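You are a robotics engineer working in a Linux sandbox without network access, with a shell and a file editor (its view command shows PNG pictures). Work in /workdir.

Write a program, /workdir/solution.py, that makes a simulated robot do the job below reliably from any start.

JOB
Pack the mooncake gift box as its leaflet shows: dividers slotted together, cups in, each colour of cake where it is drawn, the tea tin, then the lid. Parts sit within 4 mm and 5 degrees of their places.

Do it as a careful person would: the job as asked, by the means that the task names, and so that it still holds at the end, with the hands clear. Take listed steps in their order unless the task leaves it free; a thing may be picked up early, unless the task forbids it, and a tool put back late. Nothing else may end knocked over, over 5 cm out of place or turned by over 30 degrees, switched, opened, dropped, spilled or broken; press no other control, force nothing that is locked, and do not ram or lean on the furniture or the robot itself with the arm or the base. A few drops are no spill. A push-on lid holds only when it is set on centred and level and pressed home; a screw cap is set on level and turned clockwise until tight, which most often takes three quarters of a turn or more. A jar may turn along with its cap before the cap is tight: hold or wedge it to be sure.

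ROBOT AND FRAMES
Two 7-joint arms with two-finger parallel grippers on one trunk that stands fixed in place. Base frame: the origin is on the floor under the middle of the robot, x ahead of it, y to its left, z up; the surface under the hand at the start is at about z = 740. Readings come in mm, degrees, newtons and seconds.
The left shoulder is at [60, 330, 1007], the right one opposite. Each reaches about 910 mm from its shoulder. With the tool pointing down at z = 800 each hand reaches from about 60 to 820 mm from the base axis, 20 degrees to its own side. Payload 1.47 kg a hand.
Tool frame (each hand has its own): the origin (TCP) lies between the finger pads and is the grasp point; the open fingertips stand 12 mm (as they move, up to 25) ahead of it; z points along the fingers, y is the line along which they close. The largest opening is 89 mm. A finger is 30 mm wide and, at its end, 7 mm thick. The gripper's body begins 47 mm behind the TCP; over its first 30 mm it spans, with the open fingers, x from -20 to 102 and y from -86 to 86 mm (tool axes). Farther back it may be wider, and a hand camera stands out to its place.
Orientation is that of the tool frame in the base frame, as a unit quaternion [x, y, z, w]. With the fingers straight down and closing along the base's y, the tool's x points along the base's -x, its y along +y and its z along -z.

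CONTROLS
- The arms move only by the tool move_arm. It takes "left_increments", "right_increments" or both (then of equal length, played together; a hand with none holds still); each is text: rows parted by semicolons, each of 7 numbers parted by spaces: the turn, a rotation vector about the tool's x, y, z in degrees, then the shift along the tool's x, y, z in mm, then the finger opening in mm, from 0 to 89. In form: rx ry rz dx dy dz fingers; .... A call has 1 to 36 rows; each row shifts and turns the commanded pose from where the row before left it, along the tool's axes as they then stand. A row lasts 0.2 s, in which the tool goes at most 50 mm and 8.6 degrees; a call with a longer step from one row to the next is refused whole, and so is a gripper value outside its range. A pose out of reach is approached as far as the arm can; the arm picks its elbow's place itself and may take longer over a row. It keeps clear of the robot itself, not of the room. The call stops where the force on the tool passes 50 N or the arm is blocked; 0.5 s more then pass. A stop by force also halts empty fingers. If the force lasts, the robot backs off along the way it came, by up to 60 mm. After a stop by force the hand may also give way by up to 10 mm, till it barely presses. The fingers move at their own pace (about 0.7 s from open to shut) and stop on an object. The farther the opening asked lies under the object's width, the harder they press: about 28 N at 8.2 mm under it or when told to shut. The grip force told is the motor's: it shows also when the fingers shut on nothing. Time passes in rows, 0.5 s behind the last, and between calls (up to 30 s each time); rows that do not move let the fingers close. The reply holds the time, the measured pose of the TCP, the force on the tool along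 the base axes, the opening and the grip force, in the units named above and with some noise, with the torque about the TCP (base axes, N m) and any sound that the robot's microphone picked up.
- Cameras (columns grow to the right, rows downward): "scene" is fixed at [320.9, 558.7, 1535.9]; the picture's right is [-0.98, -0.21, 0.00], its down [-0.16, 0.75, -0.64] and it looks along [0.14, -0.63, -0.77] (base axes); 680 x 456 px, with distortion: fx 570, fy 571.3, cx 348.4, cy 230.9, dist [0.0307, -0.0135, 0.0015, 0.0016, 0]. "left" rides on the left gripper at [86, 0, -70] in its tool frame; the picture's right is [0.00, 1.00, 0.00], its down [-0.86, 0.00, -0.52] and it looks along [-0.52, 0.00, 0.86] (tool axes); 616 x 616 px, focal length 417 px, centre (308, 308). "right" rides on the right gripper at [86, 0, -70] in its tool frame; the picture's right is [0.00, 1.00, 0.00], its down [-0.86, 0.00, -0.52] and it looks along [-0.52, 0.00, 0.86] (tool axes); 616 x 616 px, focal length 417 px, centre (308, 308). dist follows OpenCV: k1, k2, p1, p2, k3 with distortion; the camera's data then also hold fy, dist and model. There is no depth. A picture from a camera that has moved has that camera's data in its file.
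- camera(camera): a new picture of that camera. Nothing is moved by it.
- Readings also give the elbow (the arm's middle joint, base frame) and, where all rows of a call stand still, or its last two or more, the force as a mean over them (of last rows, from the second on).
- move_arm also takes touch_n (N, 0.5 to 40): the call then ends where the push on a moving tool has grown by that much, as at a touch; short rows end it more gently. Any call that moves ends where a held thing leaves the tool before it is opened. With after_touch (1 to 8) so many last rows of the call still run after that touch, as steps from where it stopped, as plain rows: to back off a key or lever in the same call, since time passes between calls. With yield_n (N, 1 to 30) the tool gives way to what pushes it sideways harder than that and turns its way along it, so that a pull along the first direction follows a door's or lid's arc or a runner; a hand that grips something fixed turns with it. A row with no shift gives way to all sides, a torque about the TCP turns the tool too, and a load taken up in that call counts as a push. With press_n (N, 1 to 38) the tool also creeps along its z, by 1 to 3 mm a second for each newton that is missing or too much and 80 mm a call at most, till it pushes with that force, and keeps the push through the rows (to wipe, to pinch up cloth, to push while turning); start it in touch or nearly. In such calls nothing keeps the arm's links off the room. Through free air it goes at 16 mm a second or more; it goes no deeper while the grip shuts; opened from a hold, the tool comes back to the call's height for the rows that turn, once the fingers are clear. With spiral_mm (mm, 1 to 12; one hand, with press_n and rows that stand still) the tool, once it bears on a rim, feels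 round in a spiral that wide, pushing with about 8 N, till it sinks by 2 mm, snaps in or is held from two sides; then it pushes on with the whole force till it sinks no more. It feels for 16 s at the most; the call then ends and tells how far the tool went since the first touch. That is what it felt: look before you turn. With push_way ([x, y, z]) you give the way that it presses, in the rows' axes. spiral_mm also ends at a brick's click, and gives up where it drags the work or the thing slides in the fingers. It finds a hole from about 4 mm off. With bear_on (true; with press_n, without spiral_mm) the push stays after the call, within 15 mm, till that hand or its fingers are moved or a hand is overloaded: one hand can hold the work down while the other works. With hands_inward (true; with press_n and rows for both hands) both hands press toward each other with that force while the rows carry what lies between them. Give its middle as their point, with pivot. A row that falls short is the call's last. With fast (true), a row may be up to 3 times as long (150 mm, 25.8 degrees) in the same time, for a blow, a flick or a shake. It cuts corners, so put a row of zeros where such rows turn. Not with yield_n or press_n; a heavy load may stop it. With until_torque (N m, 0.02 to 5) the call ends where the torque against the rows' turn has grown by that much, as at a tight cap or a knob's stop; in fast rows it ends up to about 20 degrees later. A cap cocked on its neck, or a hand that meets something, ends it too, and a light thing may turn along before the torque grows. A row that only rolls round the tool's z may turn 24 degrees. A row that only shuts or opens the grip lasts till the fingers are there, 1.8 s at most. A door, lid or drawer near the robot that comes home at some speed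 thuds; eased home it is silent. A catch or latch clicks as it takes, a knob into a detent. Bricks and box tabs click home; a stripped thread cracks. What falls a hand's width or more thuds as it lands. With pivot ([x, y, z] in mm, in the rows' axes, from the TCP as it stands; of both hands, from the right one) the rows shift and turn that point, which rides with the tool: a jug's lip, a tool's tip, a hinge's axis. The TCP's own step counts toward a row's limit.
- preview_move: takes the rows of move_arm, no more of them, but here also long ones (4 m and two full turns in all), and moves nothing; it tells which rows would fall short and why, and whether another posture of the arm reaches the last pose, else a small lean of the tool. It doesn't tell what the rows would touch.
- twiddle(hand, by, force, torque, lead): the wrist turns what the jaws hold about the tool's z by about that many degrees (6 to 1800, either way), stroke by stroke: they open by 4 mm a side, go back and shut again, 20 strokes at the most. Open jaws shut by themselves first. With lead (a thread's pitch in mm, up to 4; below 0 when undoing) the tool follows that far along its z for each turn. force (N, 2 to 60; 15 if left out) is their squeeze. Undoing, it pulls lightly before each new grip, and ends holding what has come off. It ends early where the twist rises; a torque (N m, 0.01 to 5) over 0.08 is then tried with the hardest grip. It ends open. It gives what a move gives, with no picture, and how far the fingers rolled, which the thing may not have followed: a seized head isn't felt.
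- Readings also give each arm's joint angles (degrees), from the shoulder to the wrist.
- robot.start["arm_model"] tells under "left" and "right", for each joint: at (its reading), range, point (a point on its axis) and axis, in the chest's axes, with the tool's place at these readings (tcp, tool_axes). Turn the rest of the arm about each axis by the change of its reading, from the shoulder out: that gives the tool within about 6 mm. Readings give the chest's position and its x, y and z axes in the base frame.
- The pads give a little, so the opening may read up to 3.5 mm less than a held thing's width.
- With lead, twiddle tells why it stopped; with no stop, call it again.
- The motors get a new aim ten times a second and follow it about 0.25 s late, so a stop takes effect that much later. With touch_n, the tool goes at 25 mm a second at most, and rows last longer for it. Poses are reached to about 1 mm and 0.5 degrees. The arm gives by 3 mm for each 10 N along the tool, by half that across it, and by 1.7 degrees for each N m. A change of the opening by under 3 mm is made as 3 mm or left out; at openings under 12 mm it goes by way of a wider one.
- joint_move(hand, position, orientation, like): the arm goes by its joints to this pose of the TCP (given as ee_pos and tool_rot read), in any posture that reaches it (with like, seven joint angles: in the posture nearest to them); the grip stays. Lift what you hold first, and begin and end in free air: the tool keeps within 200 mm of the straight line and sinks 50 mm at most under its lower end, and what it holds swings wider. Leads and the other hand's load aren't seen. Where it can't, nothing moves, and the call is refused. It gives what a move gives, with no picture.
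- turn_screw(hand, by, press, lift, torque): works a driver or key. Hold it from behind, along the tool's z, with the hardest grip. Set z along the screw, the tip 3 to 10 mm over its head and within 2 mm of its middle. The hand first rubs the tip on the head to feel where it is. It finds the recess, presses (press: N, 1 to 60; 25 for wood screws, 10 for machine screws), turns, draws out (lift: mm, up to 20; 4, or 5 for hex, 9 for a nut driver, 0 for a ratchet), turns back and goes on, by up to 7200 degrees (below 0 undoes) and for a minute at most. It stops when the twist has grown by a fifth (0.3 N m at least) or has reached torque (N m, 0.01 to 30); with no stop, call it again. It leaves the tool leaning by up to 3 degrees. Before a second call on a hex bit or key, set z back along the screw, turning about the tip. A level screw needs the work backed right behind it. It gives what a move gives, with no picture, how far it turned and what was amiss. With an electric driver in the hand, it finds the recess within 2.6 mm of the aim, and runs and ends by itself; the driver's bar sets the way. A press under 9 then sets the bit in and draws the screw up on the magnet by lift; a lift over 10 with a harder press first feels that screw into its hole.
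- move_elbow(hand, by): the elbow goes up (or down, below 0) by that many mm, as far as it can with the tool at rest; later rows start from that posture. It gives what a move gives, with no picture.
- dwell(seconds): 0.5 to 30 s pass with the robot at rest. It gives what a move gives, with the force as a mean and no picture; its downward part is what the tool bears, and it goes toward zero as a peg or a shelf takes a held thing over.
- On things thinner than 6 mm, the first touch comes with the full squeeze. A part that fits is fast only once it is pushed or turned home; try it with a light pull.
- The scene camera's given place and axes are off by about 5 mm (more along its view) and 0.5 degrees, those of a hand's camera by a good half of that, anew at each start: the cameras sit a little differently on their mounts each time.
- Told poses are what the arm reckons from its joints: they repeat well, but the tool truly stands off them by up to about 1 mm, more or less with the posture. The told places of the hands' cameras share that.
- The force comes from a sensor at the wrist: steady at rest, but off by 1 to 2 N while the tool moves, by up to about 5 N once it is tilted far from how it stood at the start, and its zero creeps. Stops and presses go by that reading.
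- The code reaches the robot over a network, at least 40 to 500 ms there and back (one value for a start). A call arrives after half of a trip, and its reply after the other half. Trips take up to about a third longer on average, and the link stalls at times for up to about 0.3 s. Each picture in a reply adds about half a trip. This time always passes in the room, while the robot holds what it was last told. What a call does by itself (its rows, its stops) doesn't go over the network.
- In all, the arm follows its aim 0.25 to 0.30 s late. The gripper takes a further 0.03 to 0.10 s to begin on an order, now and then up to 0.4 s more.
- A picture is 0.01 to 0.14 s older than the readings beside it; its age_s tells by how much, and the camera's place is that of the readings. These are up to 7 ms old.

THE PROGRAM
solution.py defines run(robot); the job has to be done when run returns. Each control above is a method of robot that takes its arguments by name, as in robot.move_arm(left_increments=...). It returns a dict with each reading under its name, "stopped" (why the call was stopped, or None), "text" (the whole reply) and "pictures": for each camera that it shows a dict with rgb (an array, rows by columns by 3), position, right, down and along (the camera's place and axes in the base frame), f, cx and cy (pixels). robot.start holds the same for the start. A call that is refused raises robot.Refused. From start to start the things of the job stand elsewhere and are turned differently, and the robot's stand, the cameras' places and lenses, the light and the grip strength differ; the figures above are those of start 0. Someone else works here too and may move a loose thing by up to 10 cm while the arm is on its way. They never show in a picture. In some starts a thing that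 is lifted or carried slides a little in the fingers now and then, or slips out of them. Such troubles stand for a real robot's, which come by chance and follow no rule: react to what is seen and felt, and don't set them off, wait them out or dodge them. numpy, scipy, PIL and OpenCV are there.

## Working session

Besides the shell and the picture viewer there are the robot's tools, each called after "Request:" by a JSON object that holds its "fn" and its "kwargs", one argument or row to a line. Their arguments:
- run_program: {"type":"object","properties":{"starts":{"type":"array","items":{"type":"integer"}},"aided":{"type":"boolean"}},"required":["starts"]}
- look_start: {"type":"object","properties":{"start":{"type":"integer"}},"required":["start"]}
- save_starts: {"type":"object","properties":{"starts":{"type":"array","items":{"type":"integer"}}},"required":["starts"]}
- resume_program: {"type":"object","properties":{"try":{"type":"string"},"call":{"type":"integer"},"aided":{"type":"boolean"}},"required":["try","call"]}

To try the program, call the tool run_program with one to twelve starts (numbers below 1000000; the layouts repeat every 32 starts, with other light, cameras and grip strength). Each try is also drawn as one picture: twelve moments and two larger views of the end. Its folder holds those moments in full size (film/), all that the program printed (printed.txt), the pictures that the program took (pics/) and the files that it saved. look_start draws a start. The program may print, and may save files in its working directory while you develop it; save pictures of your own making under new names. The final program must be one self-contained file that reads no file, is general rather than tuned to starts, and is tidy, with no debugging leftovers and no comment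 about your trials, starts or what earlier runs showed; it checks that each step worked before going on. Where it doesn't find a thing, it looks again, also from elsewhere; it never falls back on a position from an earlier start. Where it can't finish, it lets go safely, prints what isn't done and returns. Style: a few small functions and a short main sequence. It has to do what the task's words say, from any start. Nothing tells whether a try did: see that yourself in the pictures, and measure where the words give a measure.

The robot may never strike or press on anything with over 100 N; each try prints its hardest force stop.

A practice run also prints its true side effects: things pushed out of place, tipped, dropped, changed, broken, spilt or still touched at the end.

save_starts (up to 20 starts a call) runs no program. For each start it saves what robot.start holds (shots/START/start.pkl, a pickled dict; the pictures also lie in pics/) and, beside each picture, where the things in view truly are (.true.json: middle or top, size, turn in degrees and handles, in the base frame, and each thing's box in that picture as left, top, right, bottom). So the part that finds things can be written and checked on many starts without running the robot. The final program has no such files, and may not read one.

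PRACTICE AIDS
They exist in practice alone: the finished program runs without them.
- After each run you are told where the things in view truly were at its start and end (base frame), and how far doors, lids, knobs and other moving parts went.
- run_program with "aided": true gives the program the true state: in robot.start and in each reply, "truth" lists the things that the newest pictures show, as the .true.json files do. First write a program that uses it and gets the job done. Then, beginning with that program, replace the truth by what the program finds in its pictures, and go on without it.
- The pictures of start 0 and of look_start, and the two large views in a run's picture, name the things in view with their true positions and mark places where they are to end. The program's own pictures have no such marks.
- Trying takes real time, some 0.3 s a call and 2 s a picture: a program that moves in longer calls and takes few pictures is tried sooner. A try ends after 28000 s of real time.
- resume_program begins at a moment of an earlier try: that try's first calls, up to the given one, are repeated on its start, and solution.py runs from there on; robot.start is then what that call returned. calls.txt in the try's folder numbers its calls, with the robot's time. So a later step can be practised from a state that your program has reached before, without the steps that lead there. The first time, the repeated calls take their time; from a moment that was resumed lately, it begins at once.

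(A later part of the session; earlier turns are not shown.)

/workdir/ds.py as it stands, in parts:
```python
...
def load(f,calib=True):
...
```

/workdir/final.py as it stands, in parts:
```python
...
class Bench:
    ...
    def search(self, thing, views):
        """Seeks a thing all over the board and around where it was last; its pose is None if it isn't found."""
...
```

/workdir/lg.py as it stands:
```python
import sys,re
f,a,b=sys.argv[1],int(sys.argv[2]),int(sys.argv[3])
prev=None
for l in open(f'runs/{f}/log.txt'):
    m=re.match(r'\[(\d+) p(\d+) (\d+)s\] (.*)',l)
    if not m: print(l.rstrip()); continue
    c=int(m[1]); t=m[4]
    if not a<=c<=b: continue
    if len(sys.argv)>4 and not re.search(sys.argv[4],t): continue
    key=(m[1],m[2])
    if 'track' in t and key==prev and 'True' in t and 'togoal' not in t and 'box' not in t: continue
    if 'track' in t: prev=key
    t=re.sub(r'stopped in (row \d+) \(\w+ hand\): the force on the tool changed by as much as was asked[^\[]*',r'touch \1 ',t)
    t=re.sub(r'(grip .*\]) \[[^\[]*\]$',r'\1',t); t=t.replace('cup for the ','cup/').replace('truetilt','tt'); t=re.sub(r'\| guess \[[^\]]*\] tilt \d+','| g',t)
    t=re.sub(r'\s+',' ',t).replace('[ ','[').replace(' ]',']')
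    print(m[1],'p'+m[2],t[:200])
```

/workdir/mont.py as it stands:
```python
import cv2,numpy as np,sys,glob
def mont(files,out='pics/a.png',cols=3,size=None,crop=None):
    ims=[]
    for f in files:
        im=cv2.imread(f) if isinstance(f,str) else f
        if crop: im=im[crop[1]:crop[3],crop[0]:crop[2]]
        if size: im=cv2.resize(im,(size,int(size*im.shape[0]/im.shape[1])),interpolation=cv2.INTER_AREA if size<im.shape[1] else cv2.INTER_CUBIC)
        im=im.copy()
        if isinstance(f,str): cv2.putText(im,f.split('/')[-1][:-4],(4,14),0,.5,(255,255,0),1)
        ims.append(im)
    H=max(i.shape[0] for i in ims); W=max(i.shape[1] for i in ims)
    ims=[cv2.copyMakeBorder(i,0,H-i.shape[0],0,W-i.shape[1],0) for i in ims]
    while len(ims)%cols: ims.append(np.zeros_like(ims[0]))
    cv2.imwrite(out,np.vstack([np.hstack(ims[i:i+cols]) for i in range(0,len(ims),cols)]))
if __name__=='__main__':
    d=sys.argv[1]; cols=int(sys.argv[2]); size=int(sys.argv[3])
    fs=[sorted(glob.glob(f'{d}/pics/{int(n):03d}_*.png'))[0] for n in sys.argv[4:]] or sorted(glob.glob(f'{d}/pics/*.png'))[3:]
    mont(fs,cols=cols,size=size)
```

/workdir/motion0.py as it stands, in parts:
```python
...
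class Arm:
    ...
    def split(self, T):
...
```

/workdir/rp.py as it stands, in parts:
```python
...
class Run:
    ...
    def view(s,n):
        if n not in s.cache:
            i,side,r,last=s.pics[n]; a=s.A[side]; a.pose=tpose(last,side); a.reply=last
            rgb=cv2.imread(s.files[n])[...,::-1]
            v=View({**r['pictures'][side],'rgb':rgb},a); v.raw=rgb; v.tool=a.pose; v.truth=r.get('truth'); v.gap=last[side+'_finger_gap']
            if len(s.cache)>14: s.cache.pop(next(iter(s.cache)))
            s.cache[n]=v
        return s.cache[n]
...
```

View /workdir/runs/012_start4/film.png

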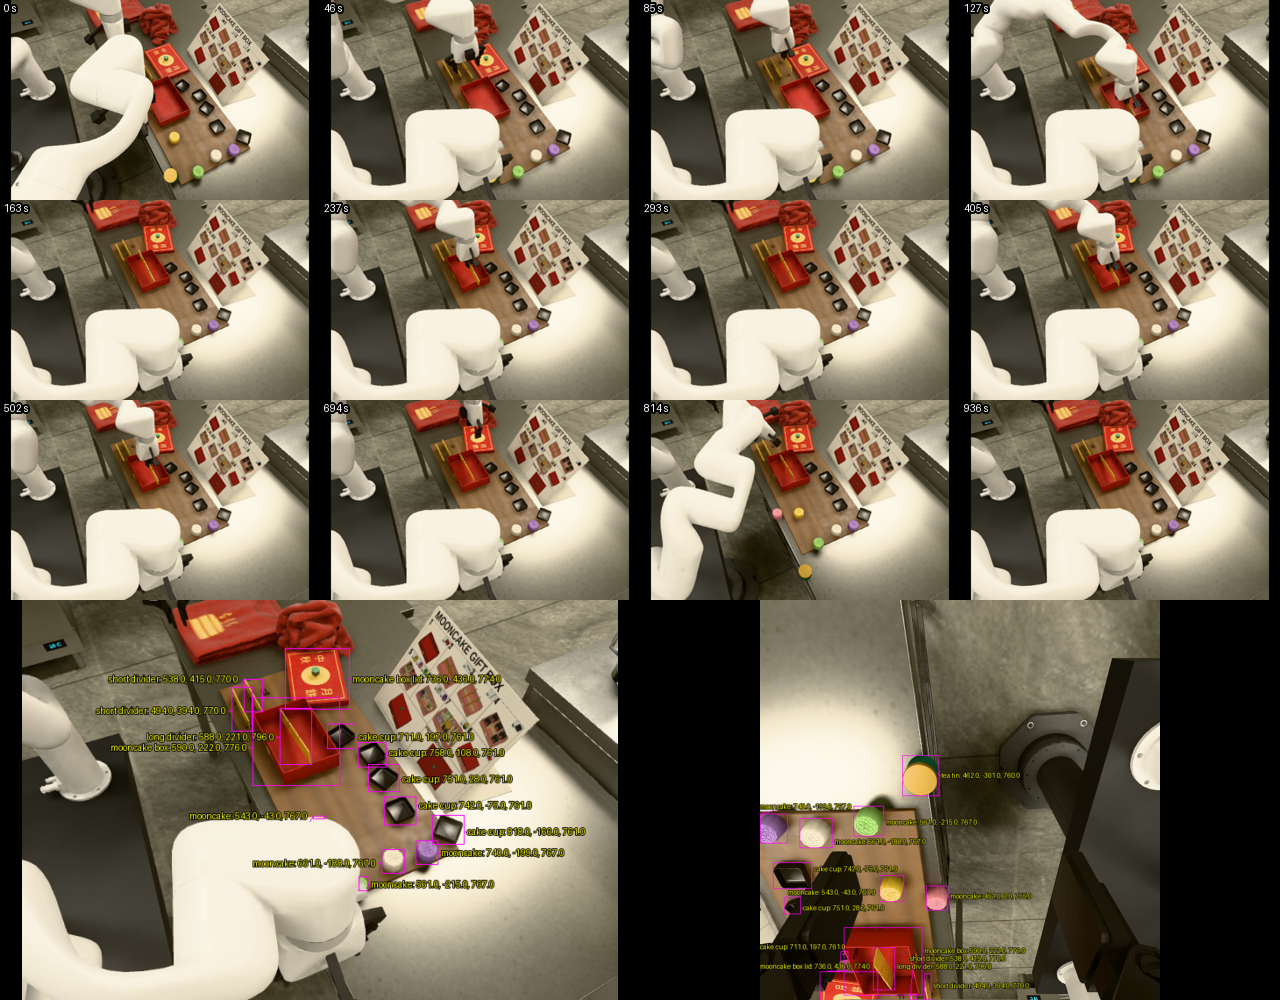

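```bash
cd /workdir && for s in 1 3 4 6 7 8 11; do echo "== $s"; grep -E "held|said|left the tool" runs/012_start$s/log.txt | python3 -c "
import sys,re,numpy as np
for l in sys.stdin:
    m=re.search(r'\[(\d+) p(\d+).*held (.*?) (\d\.\d\d) moved \[(.*?)\] \[(.*?)\].*?ERR \[(.*?)\] truetilt (\d+).*guess.*tilt (\d+) ERR \[(.*?)\]',l)
    if not m: print(l[:150].rstrip()); continue
    g=np.array(m[10].split(),float); e=np.array(m[7].split(),float)
    if np.linalg.norm(g)>2.6 or np.linalg.norm(e)>3 or int(m[8])>1 or float(m[4])<.5: print(m[1],'p'+m[2],m[3],m[4],'nominal err',g,'tt',m[8],'| fit moved',re.sub(' +',' ',m[5]),'/',re.sub(' +',' ',m[6]),'err',e)
"; done
```

```text
== 1
171 p40 short divider 0.98 nominal err [ 2.7 -1.  -0.5] tt 0 | fit moved -0.7 0. 0.  / -0. 0. -0. err [ 2.  -1.  -0.5]
204 p46 cup for the yellow cake 0.69 nominal err [-1.2 -0.7 -0.8] tt 0 | fit moved 1.9 0. 0.9 / -0. 0.4 0.  err [-3.  -0.7  0.1]
302 p70 cup for the purple cake 0.63 nominal err [0.6 0.6 0.7] tt 2 | fit moved  3.1 0. -0.1 /  0. 2.7 -0.4 err [-2.5  0.5  0.6]
327 p76 yellow cake 0.65 nominal err [-1.5  1.6  0.8] tt 1 | fit moved  1.3 0.2 -1.7 /  0.1 0.2 -0.  err [-2.6  2.4 -0.9]
352 p82 yellow cake 0.64 nominal err [-1.3  1.5  0.2] tt 0 | fit moved  1.3 0.3 -1.3 /  0.1 -0.3 0.  err [-2.4  2.3 -1. ]
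[373 p87 683s]    stop: stopped in row 3 (right hand): the held thing left the tool; the commanded pose is now the measured one [569.6, -192.0, 792.8]
[411 p99 760s]    stop: stopped in row 3 (right hand): the held thing left the tool; the commanded pose is now the measured one [571.6, -192.0, 791.9]
== 3
38 p15 long divider 0.18 nominal err [-0.3  1.   1.1] tt 0 | fit moved  0.2 0. -0.  / -0. -0. -0. err [-0.3  1.2  1.1]
80 p28 long divider 0.13 nominal err [ 0.7  2.2 -0.3] tt 0 | fit moved -1.6 -0. 0.  / 0. 0. 0. err [ 0.6  0.6 -0.3]
146 p47 short divider 0.13 nominal err [ 1.4 -0.7 -0. ] tt 0 | fit moved -0.1 0. -0.  /  0. -0. -0. err [ 1.3 -0.7 -0. ]
270 p78 cup for the pink cake 0.65 nominal err [1.2 1.  2.5] tt 3 | fit moved -0.2 -0.1 -0.2 /  0. 0.9 -0.2 err [1.3 1.  2.3]
367 p102 yellow cake 0.83 nominal err [-0.8 -0.9 -0.3] tt 0 | fit moved  2.2 -0.1 -1.8 / -0. -1.9 -0.  err [-2.5 -2.3 -2.1]
391 p108 pink cake 0.83 nominal err [-1.2 -0.1 -0.7] tt 2 | fit moved  2.3 -0. -0.3 / -0.1 -3.2 0.  err [-3.4 -0.1 -0.9]
441 p120 green cake 0.84 nominal err [-0.4 -1.3  0.9] tt 2 | fit moved  1.6 0.2 -2.2 /  0.1 -2.2 -0.  err [-1.4 -2.5 -1.3]
487 p132 purple cake 0.90 nominal err [-1.  -0.8 -0.7] tt 1 | fit moved  1.6 0.1 -1.4 /  0.1 -2. -0.  err [-2.1 -2.  -2. ]
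== 4
36 p15 long divider 0.88 nominal err [0.2 1.1 3.6] tt 3 | fit moved -0.3 -0. -0.  / -0. -0. 0. err [0.2 0.8 3.6]
120 p28 long divider 0.56 nominal err [ -0.9  38.4 -21.5] tt 10 | fit moved  0. -0.2 0.  / -0. 0. 0.2 err [ -0.7  38.4 -21.5]
194 p41 long divider 0.61 nominal err [ -0.7  33.5 -22.9] tt 5 | fit moved  0.1 -0.2 0.  / 0. 0. 0.2 err [ -0.6  33.6 -22.8]
278 p54 long divider 0.70 nominal err [-0.4 30.5 -7. ] tt 8 | fit moved  0.5 -0. -0.  / -0. -0. 0. err [-0.4 31.  -7. ]
364 p67 long divider 0.56 nominal err [ 0.1 25.7  3.6] tt 1 | fit moved -0.3 0.1 -0.  /  0. -0. -0.1 err [-0.  25.5  3.6]
450 p80 long divider 0.74 nominal err [ -0.1  20.1 -11.3] tt 0 | fit moved  0.2 -0.2 0.  / 0. 0. 0.2 err [  0.   20.3 -11.3]
531 p93 long divider 0.14 nominal err [  0.5  16.1 -21.4] tt 12 | fit moved  0.1 -0. 0.  / -0. -0. 0. err [  0.5  16.3 -21.4]
573 p106 long divider 0.10 nominal err [  0.1   9.1 -21.4] tt 12 | fit moved  0.6 -0. 0.  / -0. -0. 0. err [  0.1   9.8 -21.4]
== 6
89 p27 short divider 0.89 nominal err [ 2.4 -1.4 -1.1] tt 0 | fit moved -1.6 0.2 -0.  / -0. -0. -0.3 err [ 0.8 -1.  -1.1]
251 p57 cup for the purple cake 0.22 nominal err [-75.9   7.4  77.7] tt 0 | fit moved -4.2 -0.1 -0.2 /  0. -0.4 -0.1 err [-80.2   7.7  77.4]
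364 p88 green cake 0.89 nominal err [ 0.  -0.1  1. ] tt 3 | fit moved  1.6 -0.1 -2.5 / -0.1 -1.1 -0.  err [-1.3 -1.  -1.4]
391 p94 white cake 0.58 nominal err [-1.8 -1.  -0.4] tt 4 | fit moved  0.1 -0.1 -1.5 / -0.1 -1.6 0.  err [-1.9 -0.9 -1.9]
416 p100 purple cake 0.89 nominal err [-0.9 -1.1  1.7] tt 2 | fit moved  1.7 -0.1 -2.9 / -0.1 -2.5 0.  err [-2.3 -2.2 -1.1]
== 7
277 p63 yellow cake 0.70 nominal err [-0.   0.3  0. ] tt 2 | fit moved -1.2 -0. -4.2 /  0. -0.3 0.  err [ 1.2  0.3 -4.2]
328 p75 pink cake 0.78 nominal err [-1.4 -1.5 -1.9] tt 2 | fit moved  1.2 -0.2 -1.4 / -0.2 -2. 0.  err [-2.4 -2.3 -3.3]
[425 p98 665s]    stop: stopped in row 6 (right hand): the held thing left the tool; the commanded pose is now the measured one [481.6, -244.7, 855.1]
[425 p98 665s] TROUBLE stopped in row 6 (right hand): the held thing left the tool; the commanded pose is now the measured one
== 8
59 p21 short divider 0.87 nominal err [-0.5  0.2  2.3] tt 2 | fit moved 0.3 0.2 0.  /  0. 0. -0.2 err [-0.2  0.4  2.3]
88 p27 short divider 0.85 nominal err [-0.7 -0.5  2.3] tt 3 | fit moved 0.2 0.1 0.  / -0. 0. -0.1 err [-0.5 -0.4  2.3]
284 p64 cup for the white cake 0.39 nominal err [0.1 1.7 2.2] tt 3 | fit moved  0. 0.3 -2.2 /  0.3 1.7 -1.3 err [0.1 1.4 0. ]
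464 p106 white cake 0.46 nominal err [ 0.  -0.8  0.4] tt 0 | fit moved -0.1 0.3 -0.4 /  0.1 0.6 -0.  err [ 0.3 -0.9 -0. ]
517 p118 tea tin 0.82 nominal err [ 1.2 -0.7  2.2] tt 0 | fit moved  0.5 0.2 -2.2 / 0.1 2.1 0.  err [ 0.9 -1.1  0. ]
545 p124 lid 0.83 nominal err [  1.5 -14.7  -0.1] tt 0 | fit moved 0.1 0. 0.4 / -0. -0. -0.1 err [  1.6 -14.7   0.3]
== 11
258 p69 pink cake 0.82 nominal err [0.2 0.4 0.9] tt 2 | fit moved  1.3 -0.2 -1.  / -0.1 -2.3 0.  err [-0.9 -0.4 -0. ]
358 p93 purple cake 0.86 nominal err [0.8 0.7 2. ] tt 2 | fit moved  1.7 0. -2.6 /  0. -1.1 0.  err [-0.5 -0.4 -0.5]
```

```bash
cd /workdir && python3 lg.py 012_start8 525 625 | cut -c1-180 | head -40; echo; python3 lg.py 012_start1 362 415 'grip|pink|TROU' | cut -c1-150; grep "grip 41" runs/012_start*/log.txt | sed -E 's/runs.012_start([0-9]+).*grip 41: ([0-9.]+) ([0-9.]+).*/\1:\2\/\3/' | tr '\n' ' '
```

```text
530 p121  track box True 0.98/0.98/0.92 [553.9 -5.3 776.] tilt 0 ERR [0.9 -0.3 0.] tt 0 dyaw -0.5
530 p121  track tea tin True 0.72/0.74/0.71 [516.9 -11.6 776.5] tilt 0 ERR [1.9 -0.6 0.5] tt 0 togoal [-0.3 -1.3 0.]
530 p121 PACKED tea tin
535 p123  track lid True 0.68/0.66/0.35 [673.7 217.1 761.5] tilt 0 ERR [-0.3 -14.9 0.] tt 0 dyaw -0.1
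535 p123 PLAN lid left lean 0 [-10.4 278.3 549.6] [-34.2 311.7 526.5] to [553.9 -5.3 793.5]
542 p123  grip 0: 24.1 24.4 [673.2 217.3 804.6] [-1.4, -0.2, -0.4]
545 p124  held lid 0.83 moved [0.1 0. 0.4] [-0. -0. -0.1] [553.6 -4.7 870.8] tilt 0 ERR [1.6 -14.7 0.3] tt 0 dyaw 0.5 | g ERR [1.5 -14.7 -0.1] tt 0 dyaw 0.5
550 p124  stop: touch row 4 [554.3, -5.5, 852.5] [-1.0, -0.4, -0.4]
555 p124  stop: touch row 5 [554.9, -5.4, 852.5] [-0.7, -0.3, -0.6]
559 p124  stop: touch row 8 [552.5, -5.3, 843.6] [-1.2, 0.2, 0.0]
561 p124  stop: touch row 8 [553.6, -4.5, 843.3] [-0.8, -0.6, -0.2]
563 p124  stop: touch row 8 [554.1, -7.1, 843.5] [-1.1, -0.1, -0.1]
568 p124  stop: touch row 8 [555.7, -5.6, 843.4] [-1.5, 0.1, -0.3]
573 p124  stop: touch row 7 [551.7, -5.3, 845.8] [0.4, -0.6, -1.7]
578 p124  stop: touch row 7 [554.9, -3.7, 845.7] [-1.0, 0.0, -0.1]
583 p124  stop: touch row 7 [552.9, -7.8, 845.9] [-0.9, -0.3, -0.3]
586 p124  stop: touch row 7 [555.4, -6.6, 845.9] [-0.8, -0.3, -1.5]
588 p124  stop: touch row 7 [552.3, -4.2, 845.8] [-1.0, -0.4, -1.7]
588 p124 TROUBLE the lid does not go down
590 p124  stop: touch row 23 [672.1, 217.8, 830.8] [-0.9, -0.4, -0.1]
591 p124  grip 40: 40.0 0.1 [672.1 217.8 830.8] [-1.2, -0.2, -0.4]
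603 p128  track box False 0.17/0.22/0.09 [550.7 0.5 776.] tilt 0
603 p128  search box [585. 17.2 776.] 0
609 p131  calib 0.88/0.74 [-0.1 0.5 0.4] [0. 0. 0.] [585.7 14.5 776.] tilt 0 ERR [0.7 -1.5 0.] tt 0 dyaw -0.6
616 p134  calib 0.87/0.71 [0.3 -0.1 0.] [-0.1 -0. -0.] [584.6 15. 776.] tilt 0 ERR [-0.4 -1. 0.] tt 0 dyaw -0.3
616 p134  track lid True 0.45/0.25/0.39 [672.4 223.2 761.5] tilt 0 ERR [-0.6 -10.8 -24.] tt 12 dyaw 0.6
620 p136  track lid False 0.27/0.18/0.27 [674.9 226.3 761.5] tilt 0 ERR [1.9 -7.7 -24.] tt 12 dyaw -4.0
620 p136 TROUBLE the lid is not where it was thought to be

369 p87  track pink cake True 0.86/0.86/0.84 [569.5 -192.1 767.5] tilt 0 ERR [-1.5 0.9 0.5] tt 0
369 p87 PLAN pink cake right lean 0 [15.1 119.9 452.9] [33. 101.6 548.1] to [582.1 9.2 775.5]
373 p87  grip 41: 41.7 0.9 [569.6 -192. 792.8] [0.9, 0.5, -0.3]
373 p87 TROUBLE the fingers missed the pink cake
374 p87  grip 51: 51.2 0.1 [569.5 -192. 792.7] [1.0, 0.4, -0.5]
399 p97  track pink cake True 0.74/0.67/0.65 [572.9 -193.8 767.5] tilt 0 ERR [1.9 0.2 0.5] tt 0
404 p99  track pink cake True 0.54/0.54/0.53 [572. -192.3 767.5] tilt 0 ERR [1. 1.7 0.5] tt 0
404 p99 PLAN pink cake right lean 0 [15.1 74.9 455.3] [33. 102. 547.] to [581.6 8.1 775.5]
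411 p99  grip 41: 40.9 0.0 [571.6 -192. 791.9] [1.0, 0.8, -0.4]
411 p99 TROUBLE the fingers missed the pink cake
412 p99  grip 51: 50.7 0.1 [571.7 -192. 792.] [0.9, 0.9, -0.6]
1:42.8/5.2 1:41.7/4.4 1:41.7/0.9 1:40.9/0.0 1:40.9/0.2 1:40.9/0.1 1:40.9/0.4 1:40.9/0.1 1:40.9/0.0 1:40.9/0.1 11:43.0/5.2 11:43.0/5.8 11:43.0/4.7 11:42.3/3.6 11:42.3/3.4 11:43.0/5.4 3:42.7/4.0 3:43.0/4.7 3:42.7/5.5 3:43.0/4.6 3:43.0/4.9 3:43.0/4.0 6:42.4/3.7 6:42.8/5.7 6:42.4/3.0 6:42.8/6.0 6:42.8/5.5 7:42.5/3.6 7:42.5/2.9 7:43.2/5.0 7:43.2/4.2 7:42.8/4.4 7:42.8/3.2 8:43.2/5.2 8:43.2/5.6 8:42.4/3.7 8:42.8/4.1 8:42.4/4.3 8:43.2/6.1 
```

```bash
cd /workdir && cat > sh.py <<'EOF'
"""sh.py size cols RUN:pic ...  raw pictures"""
import sys,glob
from mont import *
ims=[]
for a in sys.argv[3:]:
    r,ns=a.split(':'); F=sorted(glob.glob(f'runs/{r}/pics/*.png'))
    for n in ns.split(','):
        im=np.uint8(255*(cv2.imread(F[int(n)])/255.)**.75); cv2.putText(im,f'{r} p{n}',(4,22),0,.8,(255,255,0),2); ims.append(im)
mont(ims,cols=int(sys.argv[2]),size=int(sys.argv[1]))
EOF
python3 sh.py 440 3 012_start3:15,47 012_start4:15 012_start8:21,123,124
```

```text
(no output)
```

View /workdir/pics/a.png

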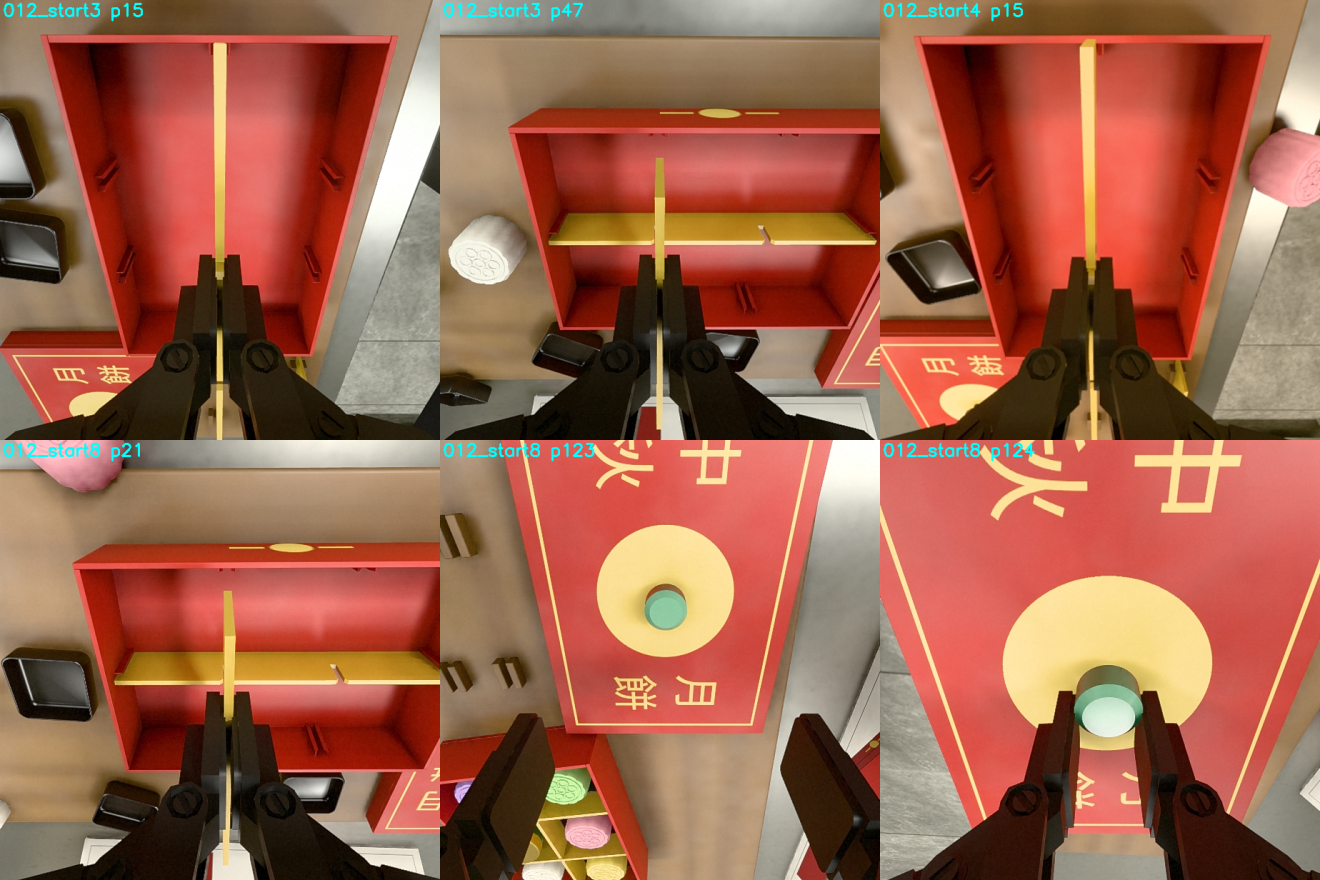

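```bash
cd /workdir && python3 - <<'EOF'
import pickle,numpy as np
R=pickle.load(open('runs/012_start1/rec.pkl','rb'))
for i in list(range(322,326))+list(range(346,351))+list(range(369,377)):
    n,a,r=R[i]
    if n=='camera': continue
    rows=a.get('right_increments','').split(';')
    print(i,r['t'],len(rows),rows[-1],r['right_ee_pos'],r['right_finger_gap'],r['right_grasp_force'],r['right_contact_force'],(r['stopped'] or '')[:70])
EOF
python3 lg.py 012_start1 315 365 'yellow' | cut -c1-150; python3 sh.py 440 3 012_start1:87,99,111,75,81,84
```

```text
322 599.8 1 0.154 -0.133 -0.107 -0.419 -0.200 0.260 62.000 [761.0, -280.8, 787.3] 61.9 0.1 [0.6, 0.0, -0.4] 
323 600.8 1 -0.160 0.357 0.236 -0.486 -0.272 0.256 62.000 [760.8, -279.8, 787.2] 61.9 0.0 [0.5, 0.1, -0.6] 
324 603.2 3 0 0 0 0 0 0 41 [760.9, -279.8, 787.1] 42.8 5.2 [0.0, 0.1, 2.0] 
325 605.8 9 0.000 0.000 0.000 1.117 0.000 -9.098 41.000 [761.1, -280.2, 862.9] 42.8 4.7 [0.7, 0.4, -1.1] 
346 640.4 1 -0.000 -0.000 -0.097 0.658 0.480 0.237 62.000 [705.9, -84.8, 792.7] 61.9 0.0 [0.7, 0.1, -0.4] 
347 641.4 1 -0.000 -0.000 -0.097 -0.172 -0.474 0.038 62.000 [705.9, -84.7, 792.8] 61.9 0.0 [0.5, 0.2, -0.4] 
348 642.4 1 -0.000 -0.000 -0.097 -0.134 -0.382 0.137 62.000 [706.5, -83.2, 792.5] 61.9 0.2 [1.1, 0.3, -0.4] 
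349 644.0 3 0 0 0 0 0 0 41 [706.6, -83.2, 793.0] 41.7 4.4 [1.0, 0.4, 0.3] 
350 646.6 9 0.000 0.000 0.000 0.000 0.000 -9.167 41.000 [705.8, -84.6, 869.8] 41.7 4.0 [0.6, 0.0, -1.3] 
370 676.0 3 0.000 0.000 0.000 0.000 0.000 0.000 62.000 [569.9, -192.1, 869.5] 62.4 0.0 [0.9, 0.1, -0.4] 
371 680.1 16 0.000 0.000 0.000 0.000 0.000 4.400 62.000 [569.3, -192.0, 792.0] 62.4 0.1 [0.9, 0.3, -0.6] 
372 681.1 1 0.021 0.140 0.023 0.072 -0.016 -0.199 62.000 [569.6, -191.9, 792.5] 62.4 0.2 [0.8, 0.3, -0.4] 
373 683.2 3 0 0 0 0 0 0 41 [569.6, -192.0, 792.8] 41.7 0.9 [0.9, 0.5, -0.3] stopped in row 3 (right hand): the held thing left the tool; the comma
374 685.0 3 0 0 0 0 0 0 51 [569.5, -192.0, 792.7] 51.2 0.1 [1.0, 0.4, -0.5] 
375 687.0 6 0.000 0.000 0.000 -0.030 0.013 -13.750 51.000 [569.5, -192.4, 870.2] 51.2 0.0 [0.9, 0.5, -0.7] 
376 688.3 2 0.000 0.000 0.000 -0.050 0.060 -30.105 51.000 [569.4, -191.1, 929.9] 51.2 0.0 [0.5, 0.4, -1.0] 
317 p75  track yellow cake True 0.73/0.80/0.71 [762.9 -282.3 767.5] tilt 0 ERR [-2.1 -0.3 0.5] tt 0
317 p75 PLAN yellow cake right lean 7 [6. 129. 607.7] [23.5 111.5 604.2] to [706.9 -82.7 768.]
327 p76  held yellow cake 0.65 moved [1.3 0.2 -1.7] [0.1 0.2 -0.] [706.4 -81.6 843.1] tilt 0 ERR [-2.6 2.4 -0.9] tt 1 | g ERR [-1.5 1.6 0.8] tt 1
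338 p79  track yellow cake True 0.74/0.69/0.69 [706.2 -83.7 767.5] tilt 0 ERR [-1.8 0.3 0.5] tt 0
342 p81  track yellow cake True 0.83/0.86/0.81 [705.9 -84.3 767.5] tilt 0 ERR [-2.1 -0.3 0.5] tt 0
342 p81 PLAN yellow cake right lean 0 [20.8 136.7 615.8] [27. 107.7 510.5] to [581.1 -64.2 775.5]
352 p82  held yellow cake 0.64 moved [1.3 0.3 -1.3] [0.1 -0.3 0.] [579.6 -64.7 851.] tilt 0 ERR [-2.4 2.3 -1.] tt 0 | g ERR [-1.3 1.5 0.2] tt 0
365 p85  track yellow cake True 0.60/0.65/0.54 [580.3 -64.8 775.] tilt 0 ERR [-1.7 1.2 0.] tt 0 togoal [-1.3 -1. 0.]
365 p85 PACKED yellow cake
```

View /workdir/pics/a.png

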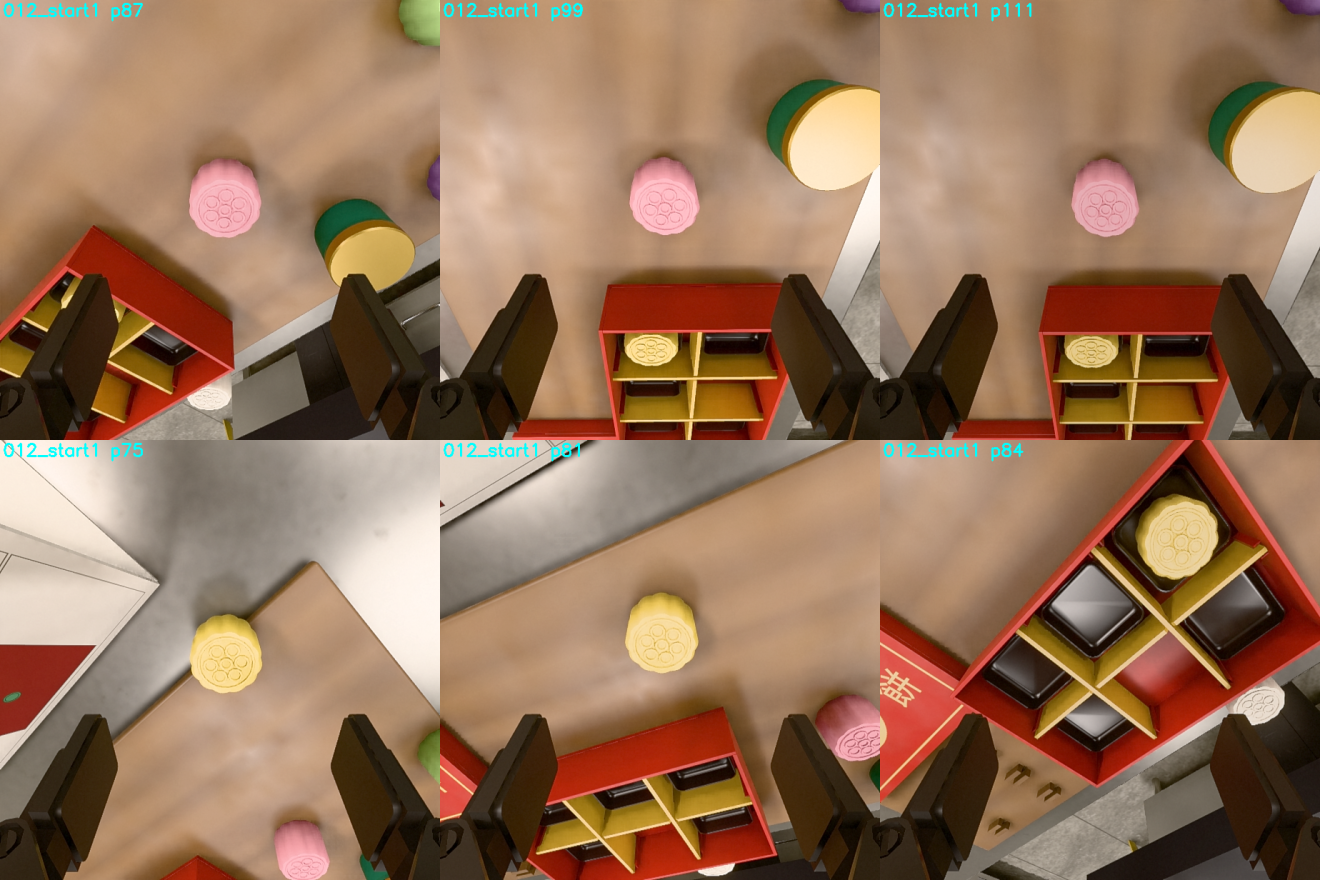

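```bash
cd /workdir && sed -n '/^def run/,$p' runs/007_start0/solution.py | head -24; grep -v " go " runs/007_start0/printed.txt | head -70 | cut -c1-130 | paste - - | cut -c1-150; sed -n '/def grip/,/^$/p' runs/007_start0/solution.py | head
```

```text
def run(robot):
    L=Hand(robot,'left'); H=Hand(robot,'right')
    H.go([560,-333,900],DOWN)
    p0=H.p.copy(); c=np.zeros(3)
    def mv(d,n=1,**kw):
        nonlocal c
        c=c+d; d=DOWN@np.array(d,float)/n
        r=H.read(robot.move_arm(right_increments=';'.join(['0 0 0 %.3f %.3f %.3f 89'%tuple(d)]*n),**kw))
        print(c,H.p-p0-c,Rot.from_matrix(H.R@DOWN.T).as_rotvec(degrees=True),r['right_joint angles'])
    for i in range(4): mv([0,0,-40],2); mv([0,0,40],2)
    print('small')
    for i in range(8): mv([.3,0,0])
    for i in range(8): mv([0,-.3,0])
    print('slow')
    for i in range(2): mv([0,0,-20],20); mv([0,0,20],20)
    print('steps')
    for i in range(6): mv([0,0,-3])
    for c,gs in (([560,-333,0],(47,45.5,44.5)),([548,-244,0],(45,44,43)),([468,-248,0],(44,42,41,40))):
        c=np.array(c,float)
        H.go(c+[0,0,850],DOWN,gap=60); H.go(c+[0,0,771+22.6],DOWN,step=15)
        for g in gs:
            H.grip(52); H.grip(g,5); H.go(c+[0,0,771+22.6+15],DOWN,step=5); 
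            print([t['centre'] for t in robot.camera(camera='right')['truth'] if t['name']=='mooncake' and np.hypot(*(t['centre'][:2]-c[:2]))<20])
            H.go(c+[0,0,771+22.6],DOWN,step=5)
[  0.   0. -40.] [ 0.8 -0.3  0. ] [ 0.11 -0.11  0.  ] [111.2, -49.4, -98.2, 114.9, -54.0, 68.0, -144.2]	[0. 0. 0.] [-0.1 -0.9  0.1] [ 0.11 -0.11  0.  
[  0.   0. -40.] [ 0.1  0.2 -0.4] [0.11 0.   0.  ] [111.1, -49.5, -98.1, 115.1, -54.1, 68.0, -144.0]	[0. 0. 0.] [ 0.6 -1.4  0.2] [ 0.11 -0.11  0.  ] [
[  0.   0. -40.] [ 0.2 -0.1  0. ] [ 0.11 -0.11  0.  ] [111.0, -49.5, -98.0, 115.1, -54.2, 68.1, -144.0]	[0. 0. 0.] [ 0.7 -1.4  0. ] [ 0.11 -0.11 -0.11
[  0.   0. -40.] [ 0.4  0.4 -0.7] [0.11 0.   0.  ] [111.2, -49.7, -98.1, 115.0, -54.3, 68.2, -143.9]	[0. 0. 0.] [ 0.3 -0.7 -0.4] [ 0.11 -0.11  0.  ] [
small	[0.3 0.  0. ] [ 0.1 -0.8 -0.3] [ 0.11 -0.11  0.  ] [109.1, -47.6, -93.3, 112.8, -50.6, 72.4, -145.7]
[0.6 0.  0. ] [ 0.5 -0.7 -0.5] [ 0.11 -0.11  0.  ] [109.3, -47.6, -93.5, 112.6, -50.6, 72.4, -145.8]	[0.9 0.  0. ] [ 0.2 -0.6 -0.5] [ 0.11 -0.11  0.  
[1.2 0.  0. ] [-0.1 -0.6 -0.5] [ 0.11 -0.11  0.  ] [109.3, -47.6, -93.4, 112.6, -50.6, 72.4, -145.8]	[1.5 0.  0. ] [ 0.7 -0.6 -0.2] [ 0.11 -0.11  0.  
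[1.8 0.  0. ] [ 0.3 -0.6 -0.2] [ 0.11 -0.11  0.  ] [109.5, -47.7, -93.6, 112.3, -50.6, 72.5, -145.8]	[2.1 0.  0. ] [-0.  -0.6 -0.2] [ 0.11 -0.11  0.  
[2.4 0.  0. ] [ 0.8  0.  -0.2] [ 0.11 -0.11  0.  ] [109.8, -47.7, -93.7, 112.1, -50.6, 72.5, -145.8]	[ 2.4 -0.3  0. ] [ 0.7  0.2 -0.3] [ 0.11 -0.11  0
[ 2.4 -0.6  0. ] [ 1.1 -0.9 -0.2] [ 0.11 -0.11  0.  ] [109.7, -47.7, -93.8, 112.1, -50.6, 72.5, -145.9]	[ 2.4 -0.9  0. ] [ 1.1 -0.4 -0.2] [ 0.11 -0.11
[ 2.4 -1.2  0. ] [ 1.1 -0.1 -0.2] [ 0.11 -0.11  0.  ] [109.7, -47.7, -93.8, 112.1, -50.6, 72.5, -145.9]	[ 2.4 -1.5  0. ] [ 0.3 -1.  -0.3] [ 0.11 -0.11
[ 2.4 -1.8  0. ] [ 0.4 -0.7 -0.3] [ 0.11 -0.11  0.  ] [109.4, -47.7, -93.6, 112.2, -50.6, 72.5, -146.0]	[ 2.4 -2.1  0. ] [ 0.4 -0.4 -0.3] [ 0.11 -0.11
[ 2.4 -2.4  0. ] [ 0.3 -1.  -0.3] [ 0.11 -0.11  0.  ] [109.3, -47.7, -93.7, 112.2, -50.7, 72.5, -146.1]	slow
[  2.4  -2.4 -20. ] [ 0.8 -0.5  0.1] [ 0.11 -0.11  0.  ] [110.3, -48.8, -95.9, 113.3, -52.5, 70.5, -145.2]	[ 2.4 -2.4  0. ] [ 0.1 -0.6  0. ] [ 0.11 -0
[  2.4  -2.4 -20. ] [ 0.6 -0.6  0.3] [ 0.11 -0.11  0.  ] [110.2, -48.8, -95.8, 113.4, -52.5, 70.5, -145.2]	[ 2.4 -2.4  0. ] [ 1.2 -0.9  0.4] [ 0.11 -0
steps	[ 2.4 -2.4 -3. ] [ 0.7 -0.7 -0.2] [ 0.11 -0.11  0.  ] [109.6, -48.0, -94.0, 112.3, -51.0, 72.3, -145.9]
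[ 2.4 -2.4 -6. ] [ 0.9 -0.7 -0.4] [ 0.11 -0.11  0.  ] [109.7, -48.2, -94.4, 112.5, -51.3, 72.0, -145.8]	[ 2.4 -2.4 -9. ] [ 0.8 -0.7 -0.4] [ 0.11 -0.11
[  2.4  -2.4 -12. ] [ 1.  -0.8  0.2] [ 0.11 -0.11  0.  ] [109.9, -48.5, -94.9, 112.8, -51.8, 71.4, -145.6]	[  2.4  -2.4 -15. ] [ 0.8 -0.7  0.4] [ 0.11
[  2.4  -2.4 -18. ] [ 0.8 -0.9  0.4] [ 0.11 -0.11  0.  ] [110.2, -48.8, -95.6, 113.2, -52.3, 70.8, -145.3]	right grip 52 -> 52.1 0.1 F [-0.3  0.   0. 
right grip 47 -> 46.9 0.2 F [-0.4 -0.2 -0.1] 	[[560.0, -333.0, 767.0]]
right grip 52 -> 52.1 0.0 F [-0.1 -0.1  0.2] 	right grip 45.5 -> 45.9 0.1 F [0.  0.  0.2] 
[[560.0, -333.0, 767.0]]	right grip 52 -> 52.1 0.1 F [-0.3 -0.2  0.1] 
right grip 44.5 -> 44.9 0.2 F [-0.1 -0.4  0.1] 	[[560.0, -334.0, 767.0]]
right grip 60 -> 60.1 0.1 F [-0.2  0.  -0.1] 	right grip 52 -> 52.1 0.2 F [-0.1  0.   0. ] 
right grip 45 -> 45.2 0.3 F [ 0.   0.  -0.1] 	[[548.0, -244.0, 767.0]]
right grip 52 -> 52.1 0.1 F [ 0.  -0.3  0. ] 	right grip 44 -> 44.6 1.6 F [-0.1 -0.3  0.2] stopped in row 5 (right hand): the held thing left the tool
[[547.0, -244.0, 782.0]]	right grip 52 -> 52.1 0.1 F [-0.2 -0.1  0. ] 
right grip 43 -> 43.9 2.1 F [-0.1 -0.2  0.3] 	[[547.0, -245.0, 782.0]]
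right grip 60 -> 60.1 0.1 F [-0.2 -0.1  0. ] 	right grip 52 -> 52.1 0.0 F [-0.1  0.   0.3] 
right grip 44 -> 44.6 1.1 F [-0.2  0.   0.2] 	[[468.0, -249.0, 783.0]]
right grip 52 -> 52.1 0.0 F [-0.4 -0.1  0. ] 	right grip 42 -> 43.2 2.7 F [-0.3 -0.1  0.5] 
[[468.0, -248.0, 767.0]]	right grip 52 -> 52.1 0.0 F [-0.1 -0.3 -0.3] 
right grip 41 -> 42.2 3.3 F [-0.2 -0.3  0.1] 	[[468.0, -248.0, 782.0]]
right grip 52 -> 52.1 0.1 F [-0.3 -0.2  0. ] 	right grip 40 -> 41.9 4.1 F [-0.5 -0.1  0.6] 
[[469.0, -248.0, 783.0]]	right grip 60 -> 59.7 0.1 F [-0.4 -0.2  0. ] 
    def grip(s,gap,n=4):
        s.gap=gap; r=s.read(s.robot.move_arm(**{s.side+'_increments':';'.join(['0 0 0 0 0 0 %.2f'%gap]*n)}))
        print(s.side,'grip',gap,'->',s.g,r[s.side+'_grasp_force'],'F',s.F,r['stopped'] or ''); return r
def tip(g): return np.interp(g,[0,15,30,46,57,70,89],[24,24.8,24.4,22.6,20.7,17.7,12])
def show(robot,name,cam='scene'):
    for t in robot.camera(camera=cam)['truth']:
        if name in t['name']: print('   ',t['name'],t['centre'],t['yaw'],t['tilt'],t['foot_top_z'],t['size'])
def run(robot):
    L=Hand(robot,'left'); H=Hand(robot,'right')
    H.go([560,-333,900],DOWN)
```

```bash
cd /workdir && python3 lg.py 012_start6 236 295 'purple|TROU|stop|grip' | cut -c1-190; python3 lg.py 012_start7 416 470 'tin|TROU|stop|grip' | cut -c1-170;  python3 lg.py 012_start8 55 135 'stop|TROU|togoal|box T' | cut -c1-120;  python3 lg.py 012_start1 55 135 'stop|TROU|togoal|box T|held' | cut -c1-150; python3 - <<'EOF'
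from rp import *
R=Run('012_start3')
for n in (15,28,47):
    v=R.view(n); print(n,v.hsv[[100,200,300,340],308].round(2).tolist())
EOF
```

```text
242 p56  track cup/purple cake True 0.80/0.84/0.77 [696.5 -378.8 758.5] tilt 18 ERR [-0.5 0.2 -0.5] tt 18 dyaw 0.7
242 p56 PLAN cup/purple cake right lean 30 [-7. 191.7 513.9] [35.8 319. 602.2] to [470.4 75.2 765.]
248 p56  grip 38: 38.9 0.1 [693.6 -380.7 785.6] [0.1, -0.3, 0.0]
251 p57  held cup/purple cake 0.22 moved [-4.2 -0.1 -0.2] [0. -0.4 -0.1] [464.8 75.7 842.4] tilt 0 ERR [-80.2 7.7 77.4] tt 0 dyaw 0.8 | g ERR [-75.9 7.4 77.7] tt 0 dyaw 0.9
251 p57 TROUBLE the cup/purple cake is not in the hand as it should be
253 p57  stop: touch row 29 [696.7, -382.1, 797.4] [-0.1, -0.3, 0.4]
254 p57  grip 22: 21.6 0.0 [697.2 -382.1 796.6] [-0.1, -0.1, 0.1]
279 p67  track cup/purple cake True 0.54/0.75/0.67 [705. -387.3 760.4] tilt 17 ERR [-2. -1.3 3.4] tt 14 dyaw 0.5
284 p69  track cup/purple cake True 0.72/0.65/0.71 [706.5 -386.1 755.8] tilt 15 ERR [-0.5 -0.1 -1.2] tt 14 dyaw 0.1
284 p69 PLAN cup/purple cake right lean 7 [-5.4 186.4 613.] [47.3 127.1 480.5] to [469.9 75. 765.]
288 p69  grip 38: 37.9 0.1 [709.9 -387.2 779.] [-0.6, 0.2, 2.2]
291 p70  held cup/purple cake 0.62 moved [0.2 0.2 -0.1] [-0.3 3.8 -0.6] [468.8 74.3 840.9] tilt 4 ERR [-1.2 1.3 -0.1] tt 1 dyaw 0.2 | g ERR [-0.9 1.5 0.] tt 1 dyaw 0.8
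295 p70  grip 22: 21.6 0.2 [467. 75.7 787.4] [-0.1, -0.2, 0.2]
417 p98  track tea tin True 0.85/0.85/0.79 [481.7 -245.1 772.5] tilt 0 ERR [0.7 -0.1 0.5] tt 0
417 p98 PLAN tea tin right lean 0 [11.4 123.6 357.4] [38. 123.6 465.6] to [483.9 1.6 780.]
424 p98  grip 50: 53.6 17.0 [482.3 -245.1 808.5] [0.2, -0.5, 0.0]
425 p98  stop: stopped in row 6 (right hand): the held thing left the tool; the commanded pose is now the measured one [481.6, -244.7, 855.1] [-0.1, -0.4, -0.1]
425 p98 TROUBLE stopped in row 6 (right hand): the held thing left the tool; the commanded pose is now the measured one
426 p98  grip 59: 59.2 0.1 [481.5 -244.8 854.9] [-0.1, -0.5, -0.1]
450 p108  track tea tin True 0.90/0.92/0.88 [489.2 -237.8 772.5] tilt 0 ERR [-0.8 0.2 0.5] tt 0
455 p110  track tea tin True 0.88/0.87/0.82 [490.2 -238.4 772.5] tilt 0 ERR [0.2 -0.4 0.5] tt 0
455 p110 PLAN tea tin right lean 0 [12. 78. 367.] [38. 123.9 465.1] to [483.6 1.2 780.]
461 p110  grip 50: 54.0 17.4 [490.1 -238.4 808.1] [0.1, -0.5, -0.1]
464 p111  held tea tin 0.84 moved [0.5 0.1 -0.5] [-0. 0. 0.] [483.5 1.7 857.9] tilt 1 ERR [0.5 -0.3 -0.1] tt 0 | g ERR [1. -0.3 0.4] tt 0
469 p111  grip 59: 58.9 0.0 [483.1 1.5 814.8] [0.2, -0.4, -0.1]
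63 p21  stop: touch row 5 [530.3, -68.2, 843.7] [-0.1, 0.2, 0.4]
66 p21  stop: touch row 21 [531.8, -67.2, 805.6] [-0.2, 0.1, 0.1]
74 p24  track box True 0.87/0.87/0.82 [555.4 -29.6 776.] tilt 0 ERR [0.4 -0.6 0.] tt 0 dyaw -0.5
74 p24  track short divider True 0.76/0.57/0.71 [557.1 -65.9 774.] tilt 0 ERR [1.1 0.1 0.] tt 0 dyaw -0.2 togoal [0.1 0.
93 p27  stop: touch row 16 [528.2, 6.0, 816.2] [-0.3, 0.0, -2.0]
98 p27  stop: touch row 11 [529.9, 5.0, 829.3] [-0.4, 0.1, -0.6]
103 p27  stop: touch row 15 [527.0, 5.9, 819.5] [-0.1, -0.3, -2.3]
108 p27  stop: touch row 15 [528.2, 7.5, 818.5] [-0.4, -0.3, -1.9]
110 p27  stop: touch row 8 [529.2, 3.9, 837.3] [0.0, 0.4, -0.7]
115 p27  stop: touch row 11 [530.5, 5.9, 828.8] [-0.3, 0.1, -0.4]
120 p27  stop: touch row 6 [526.0, 5.5, 842.2] [-0.3, 0.0, -0.4]
125 p27  stop: touch row 14 [529.8, 7.7, 821.3] [-0.3, -0.1, -2.0]
130 p27  stop: touch row 6 [527.2, 3.0, 842.1] [-0.5, -0.2, 0.0]
134 p27  stop: touch row 7 [531.0, 3.9, 840.8] [-0.6, -0.6, -0.9]
59 p21  held short divider 0.98 moved [-0.7 -0. 0.] [-0. 0. 0.] [542.9 -29.3 851.3] tilt 0 ERR [0.9 -0.3 0.3] tt 0 dyaw -0.1 | g ERR [1.6 -0.2 0.3] tt
62 p21  stop: touch row 21 [520.5, -28.7, 801.9] [-0.4, 0.1, 0.9]
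70 p24  track box True 0.64/0.64/0.62 [541.7 7.2 776.] tilt 0 ERR [-2.3 -0.8 0.] tt 0 dyaw -0.1
70 p24  track short divider True 0.42/0.33/0.42 [544. -28.5 774.] tilt 0 ERR [-0. -0.5 0.] tt 0 dyaw 0.1 togoal [2.3 0.9 0.]
81 p27  held short divider 0.98 moved [0.5 0. 0.] [-0. 0. -0.] [541.9 43. 850.1] tilt 0 ERR [0.9 -1. 0.1] tt 0 dyaw 0.1 | g ERR [0.4 -1. 0.1] tt 0 dya
84 p27  stop: touch row 5 [517.0, 43.5, 844.6] [-0.3, 0.4, 1.1]
88 p27  stop: touch row 6 [517.4, 43.5, 843.7] [-0.2, 0.5, 0.7]
93 p27  stop: touch row 5 [515.4, 43.7, 843.6] [-0.4, 0.4, 0.8]
96 p27  stop: touch row 6 [516.4, 44.7, 843.8] [-0.5, 0.7, 1.9]
101 p27  stop: touch row 6 [516.2, 42.0, 843.3] [0.0, 0.2, 0.8]
106 p27  stop: touch row 5 [518.4, 44.0, 843.4] [-0.3, 0.3, 0.6]
109 p27  stop: touch row 5 [513.8, 43.0, 843.4] [-0.2, 0.3, 0.5]
114 p27  stop: touch row 6 [517.9, 45.2, 842.8] [-0.5, 0.2, 1.0]
119 p27  stop: touch row 5 [514.5, 41.1, 843.1] [-0.1, 0.2, 0.7]
124 p27  stop: touch row 6 [517.7, 41.4, 842.5] [-0.2, 0.1, 0.9]
129 p27  stop: touch row 6 [515.2, 45.2, 842.7] [-0.3, 0.2, 0.5]
129 p27 TROUBLE the short divider does not go down
131 p27  stop: touch row 31 [459.1, 234.1, 800.6] [-0.5, 0.2, 0.6]
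15 [[40.279998779296875, 0.4699999988079071, 243.10000610351562], [41.36000061035156, 0.5099999904632568, 244.00999450683594], [44.22999954223633, 0.7099999785423279, 206.5399932861328], [44.59000015258789, 0.7200000286102295, 188.89999389648438]]
28 [[45.86000061035156, 0.44999998807907104, 249.66000366210938], [46.81999969482422, 0.47999998927116394, 249.8300018310547], [44.2599983215332, 0.7099999785423279, 224.1300048828125], [44.33000183105469, 0.7200000286102295, 211.8800048828125]]
47 [[28.34000015258789, 0.47999998927116394, 116.4800033569336], [1.7200000286102295, 0.6899999976158142, 148.75999450683594], [43.72999954223633, 0.6499999761581421, 212.47999572753906], [43.63999938964844, 0.6800000071525574, 207.32000732421875]]
```

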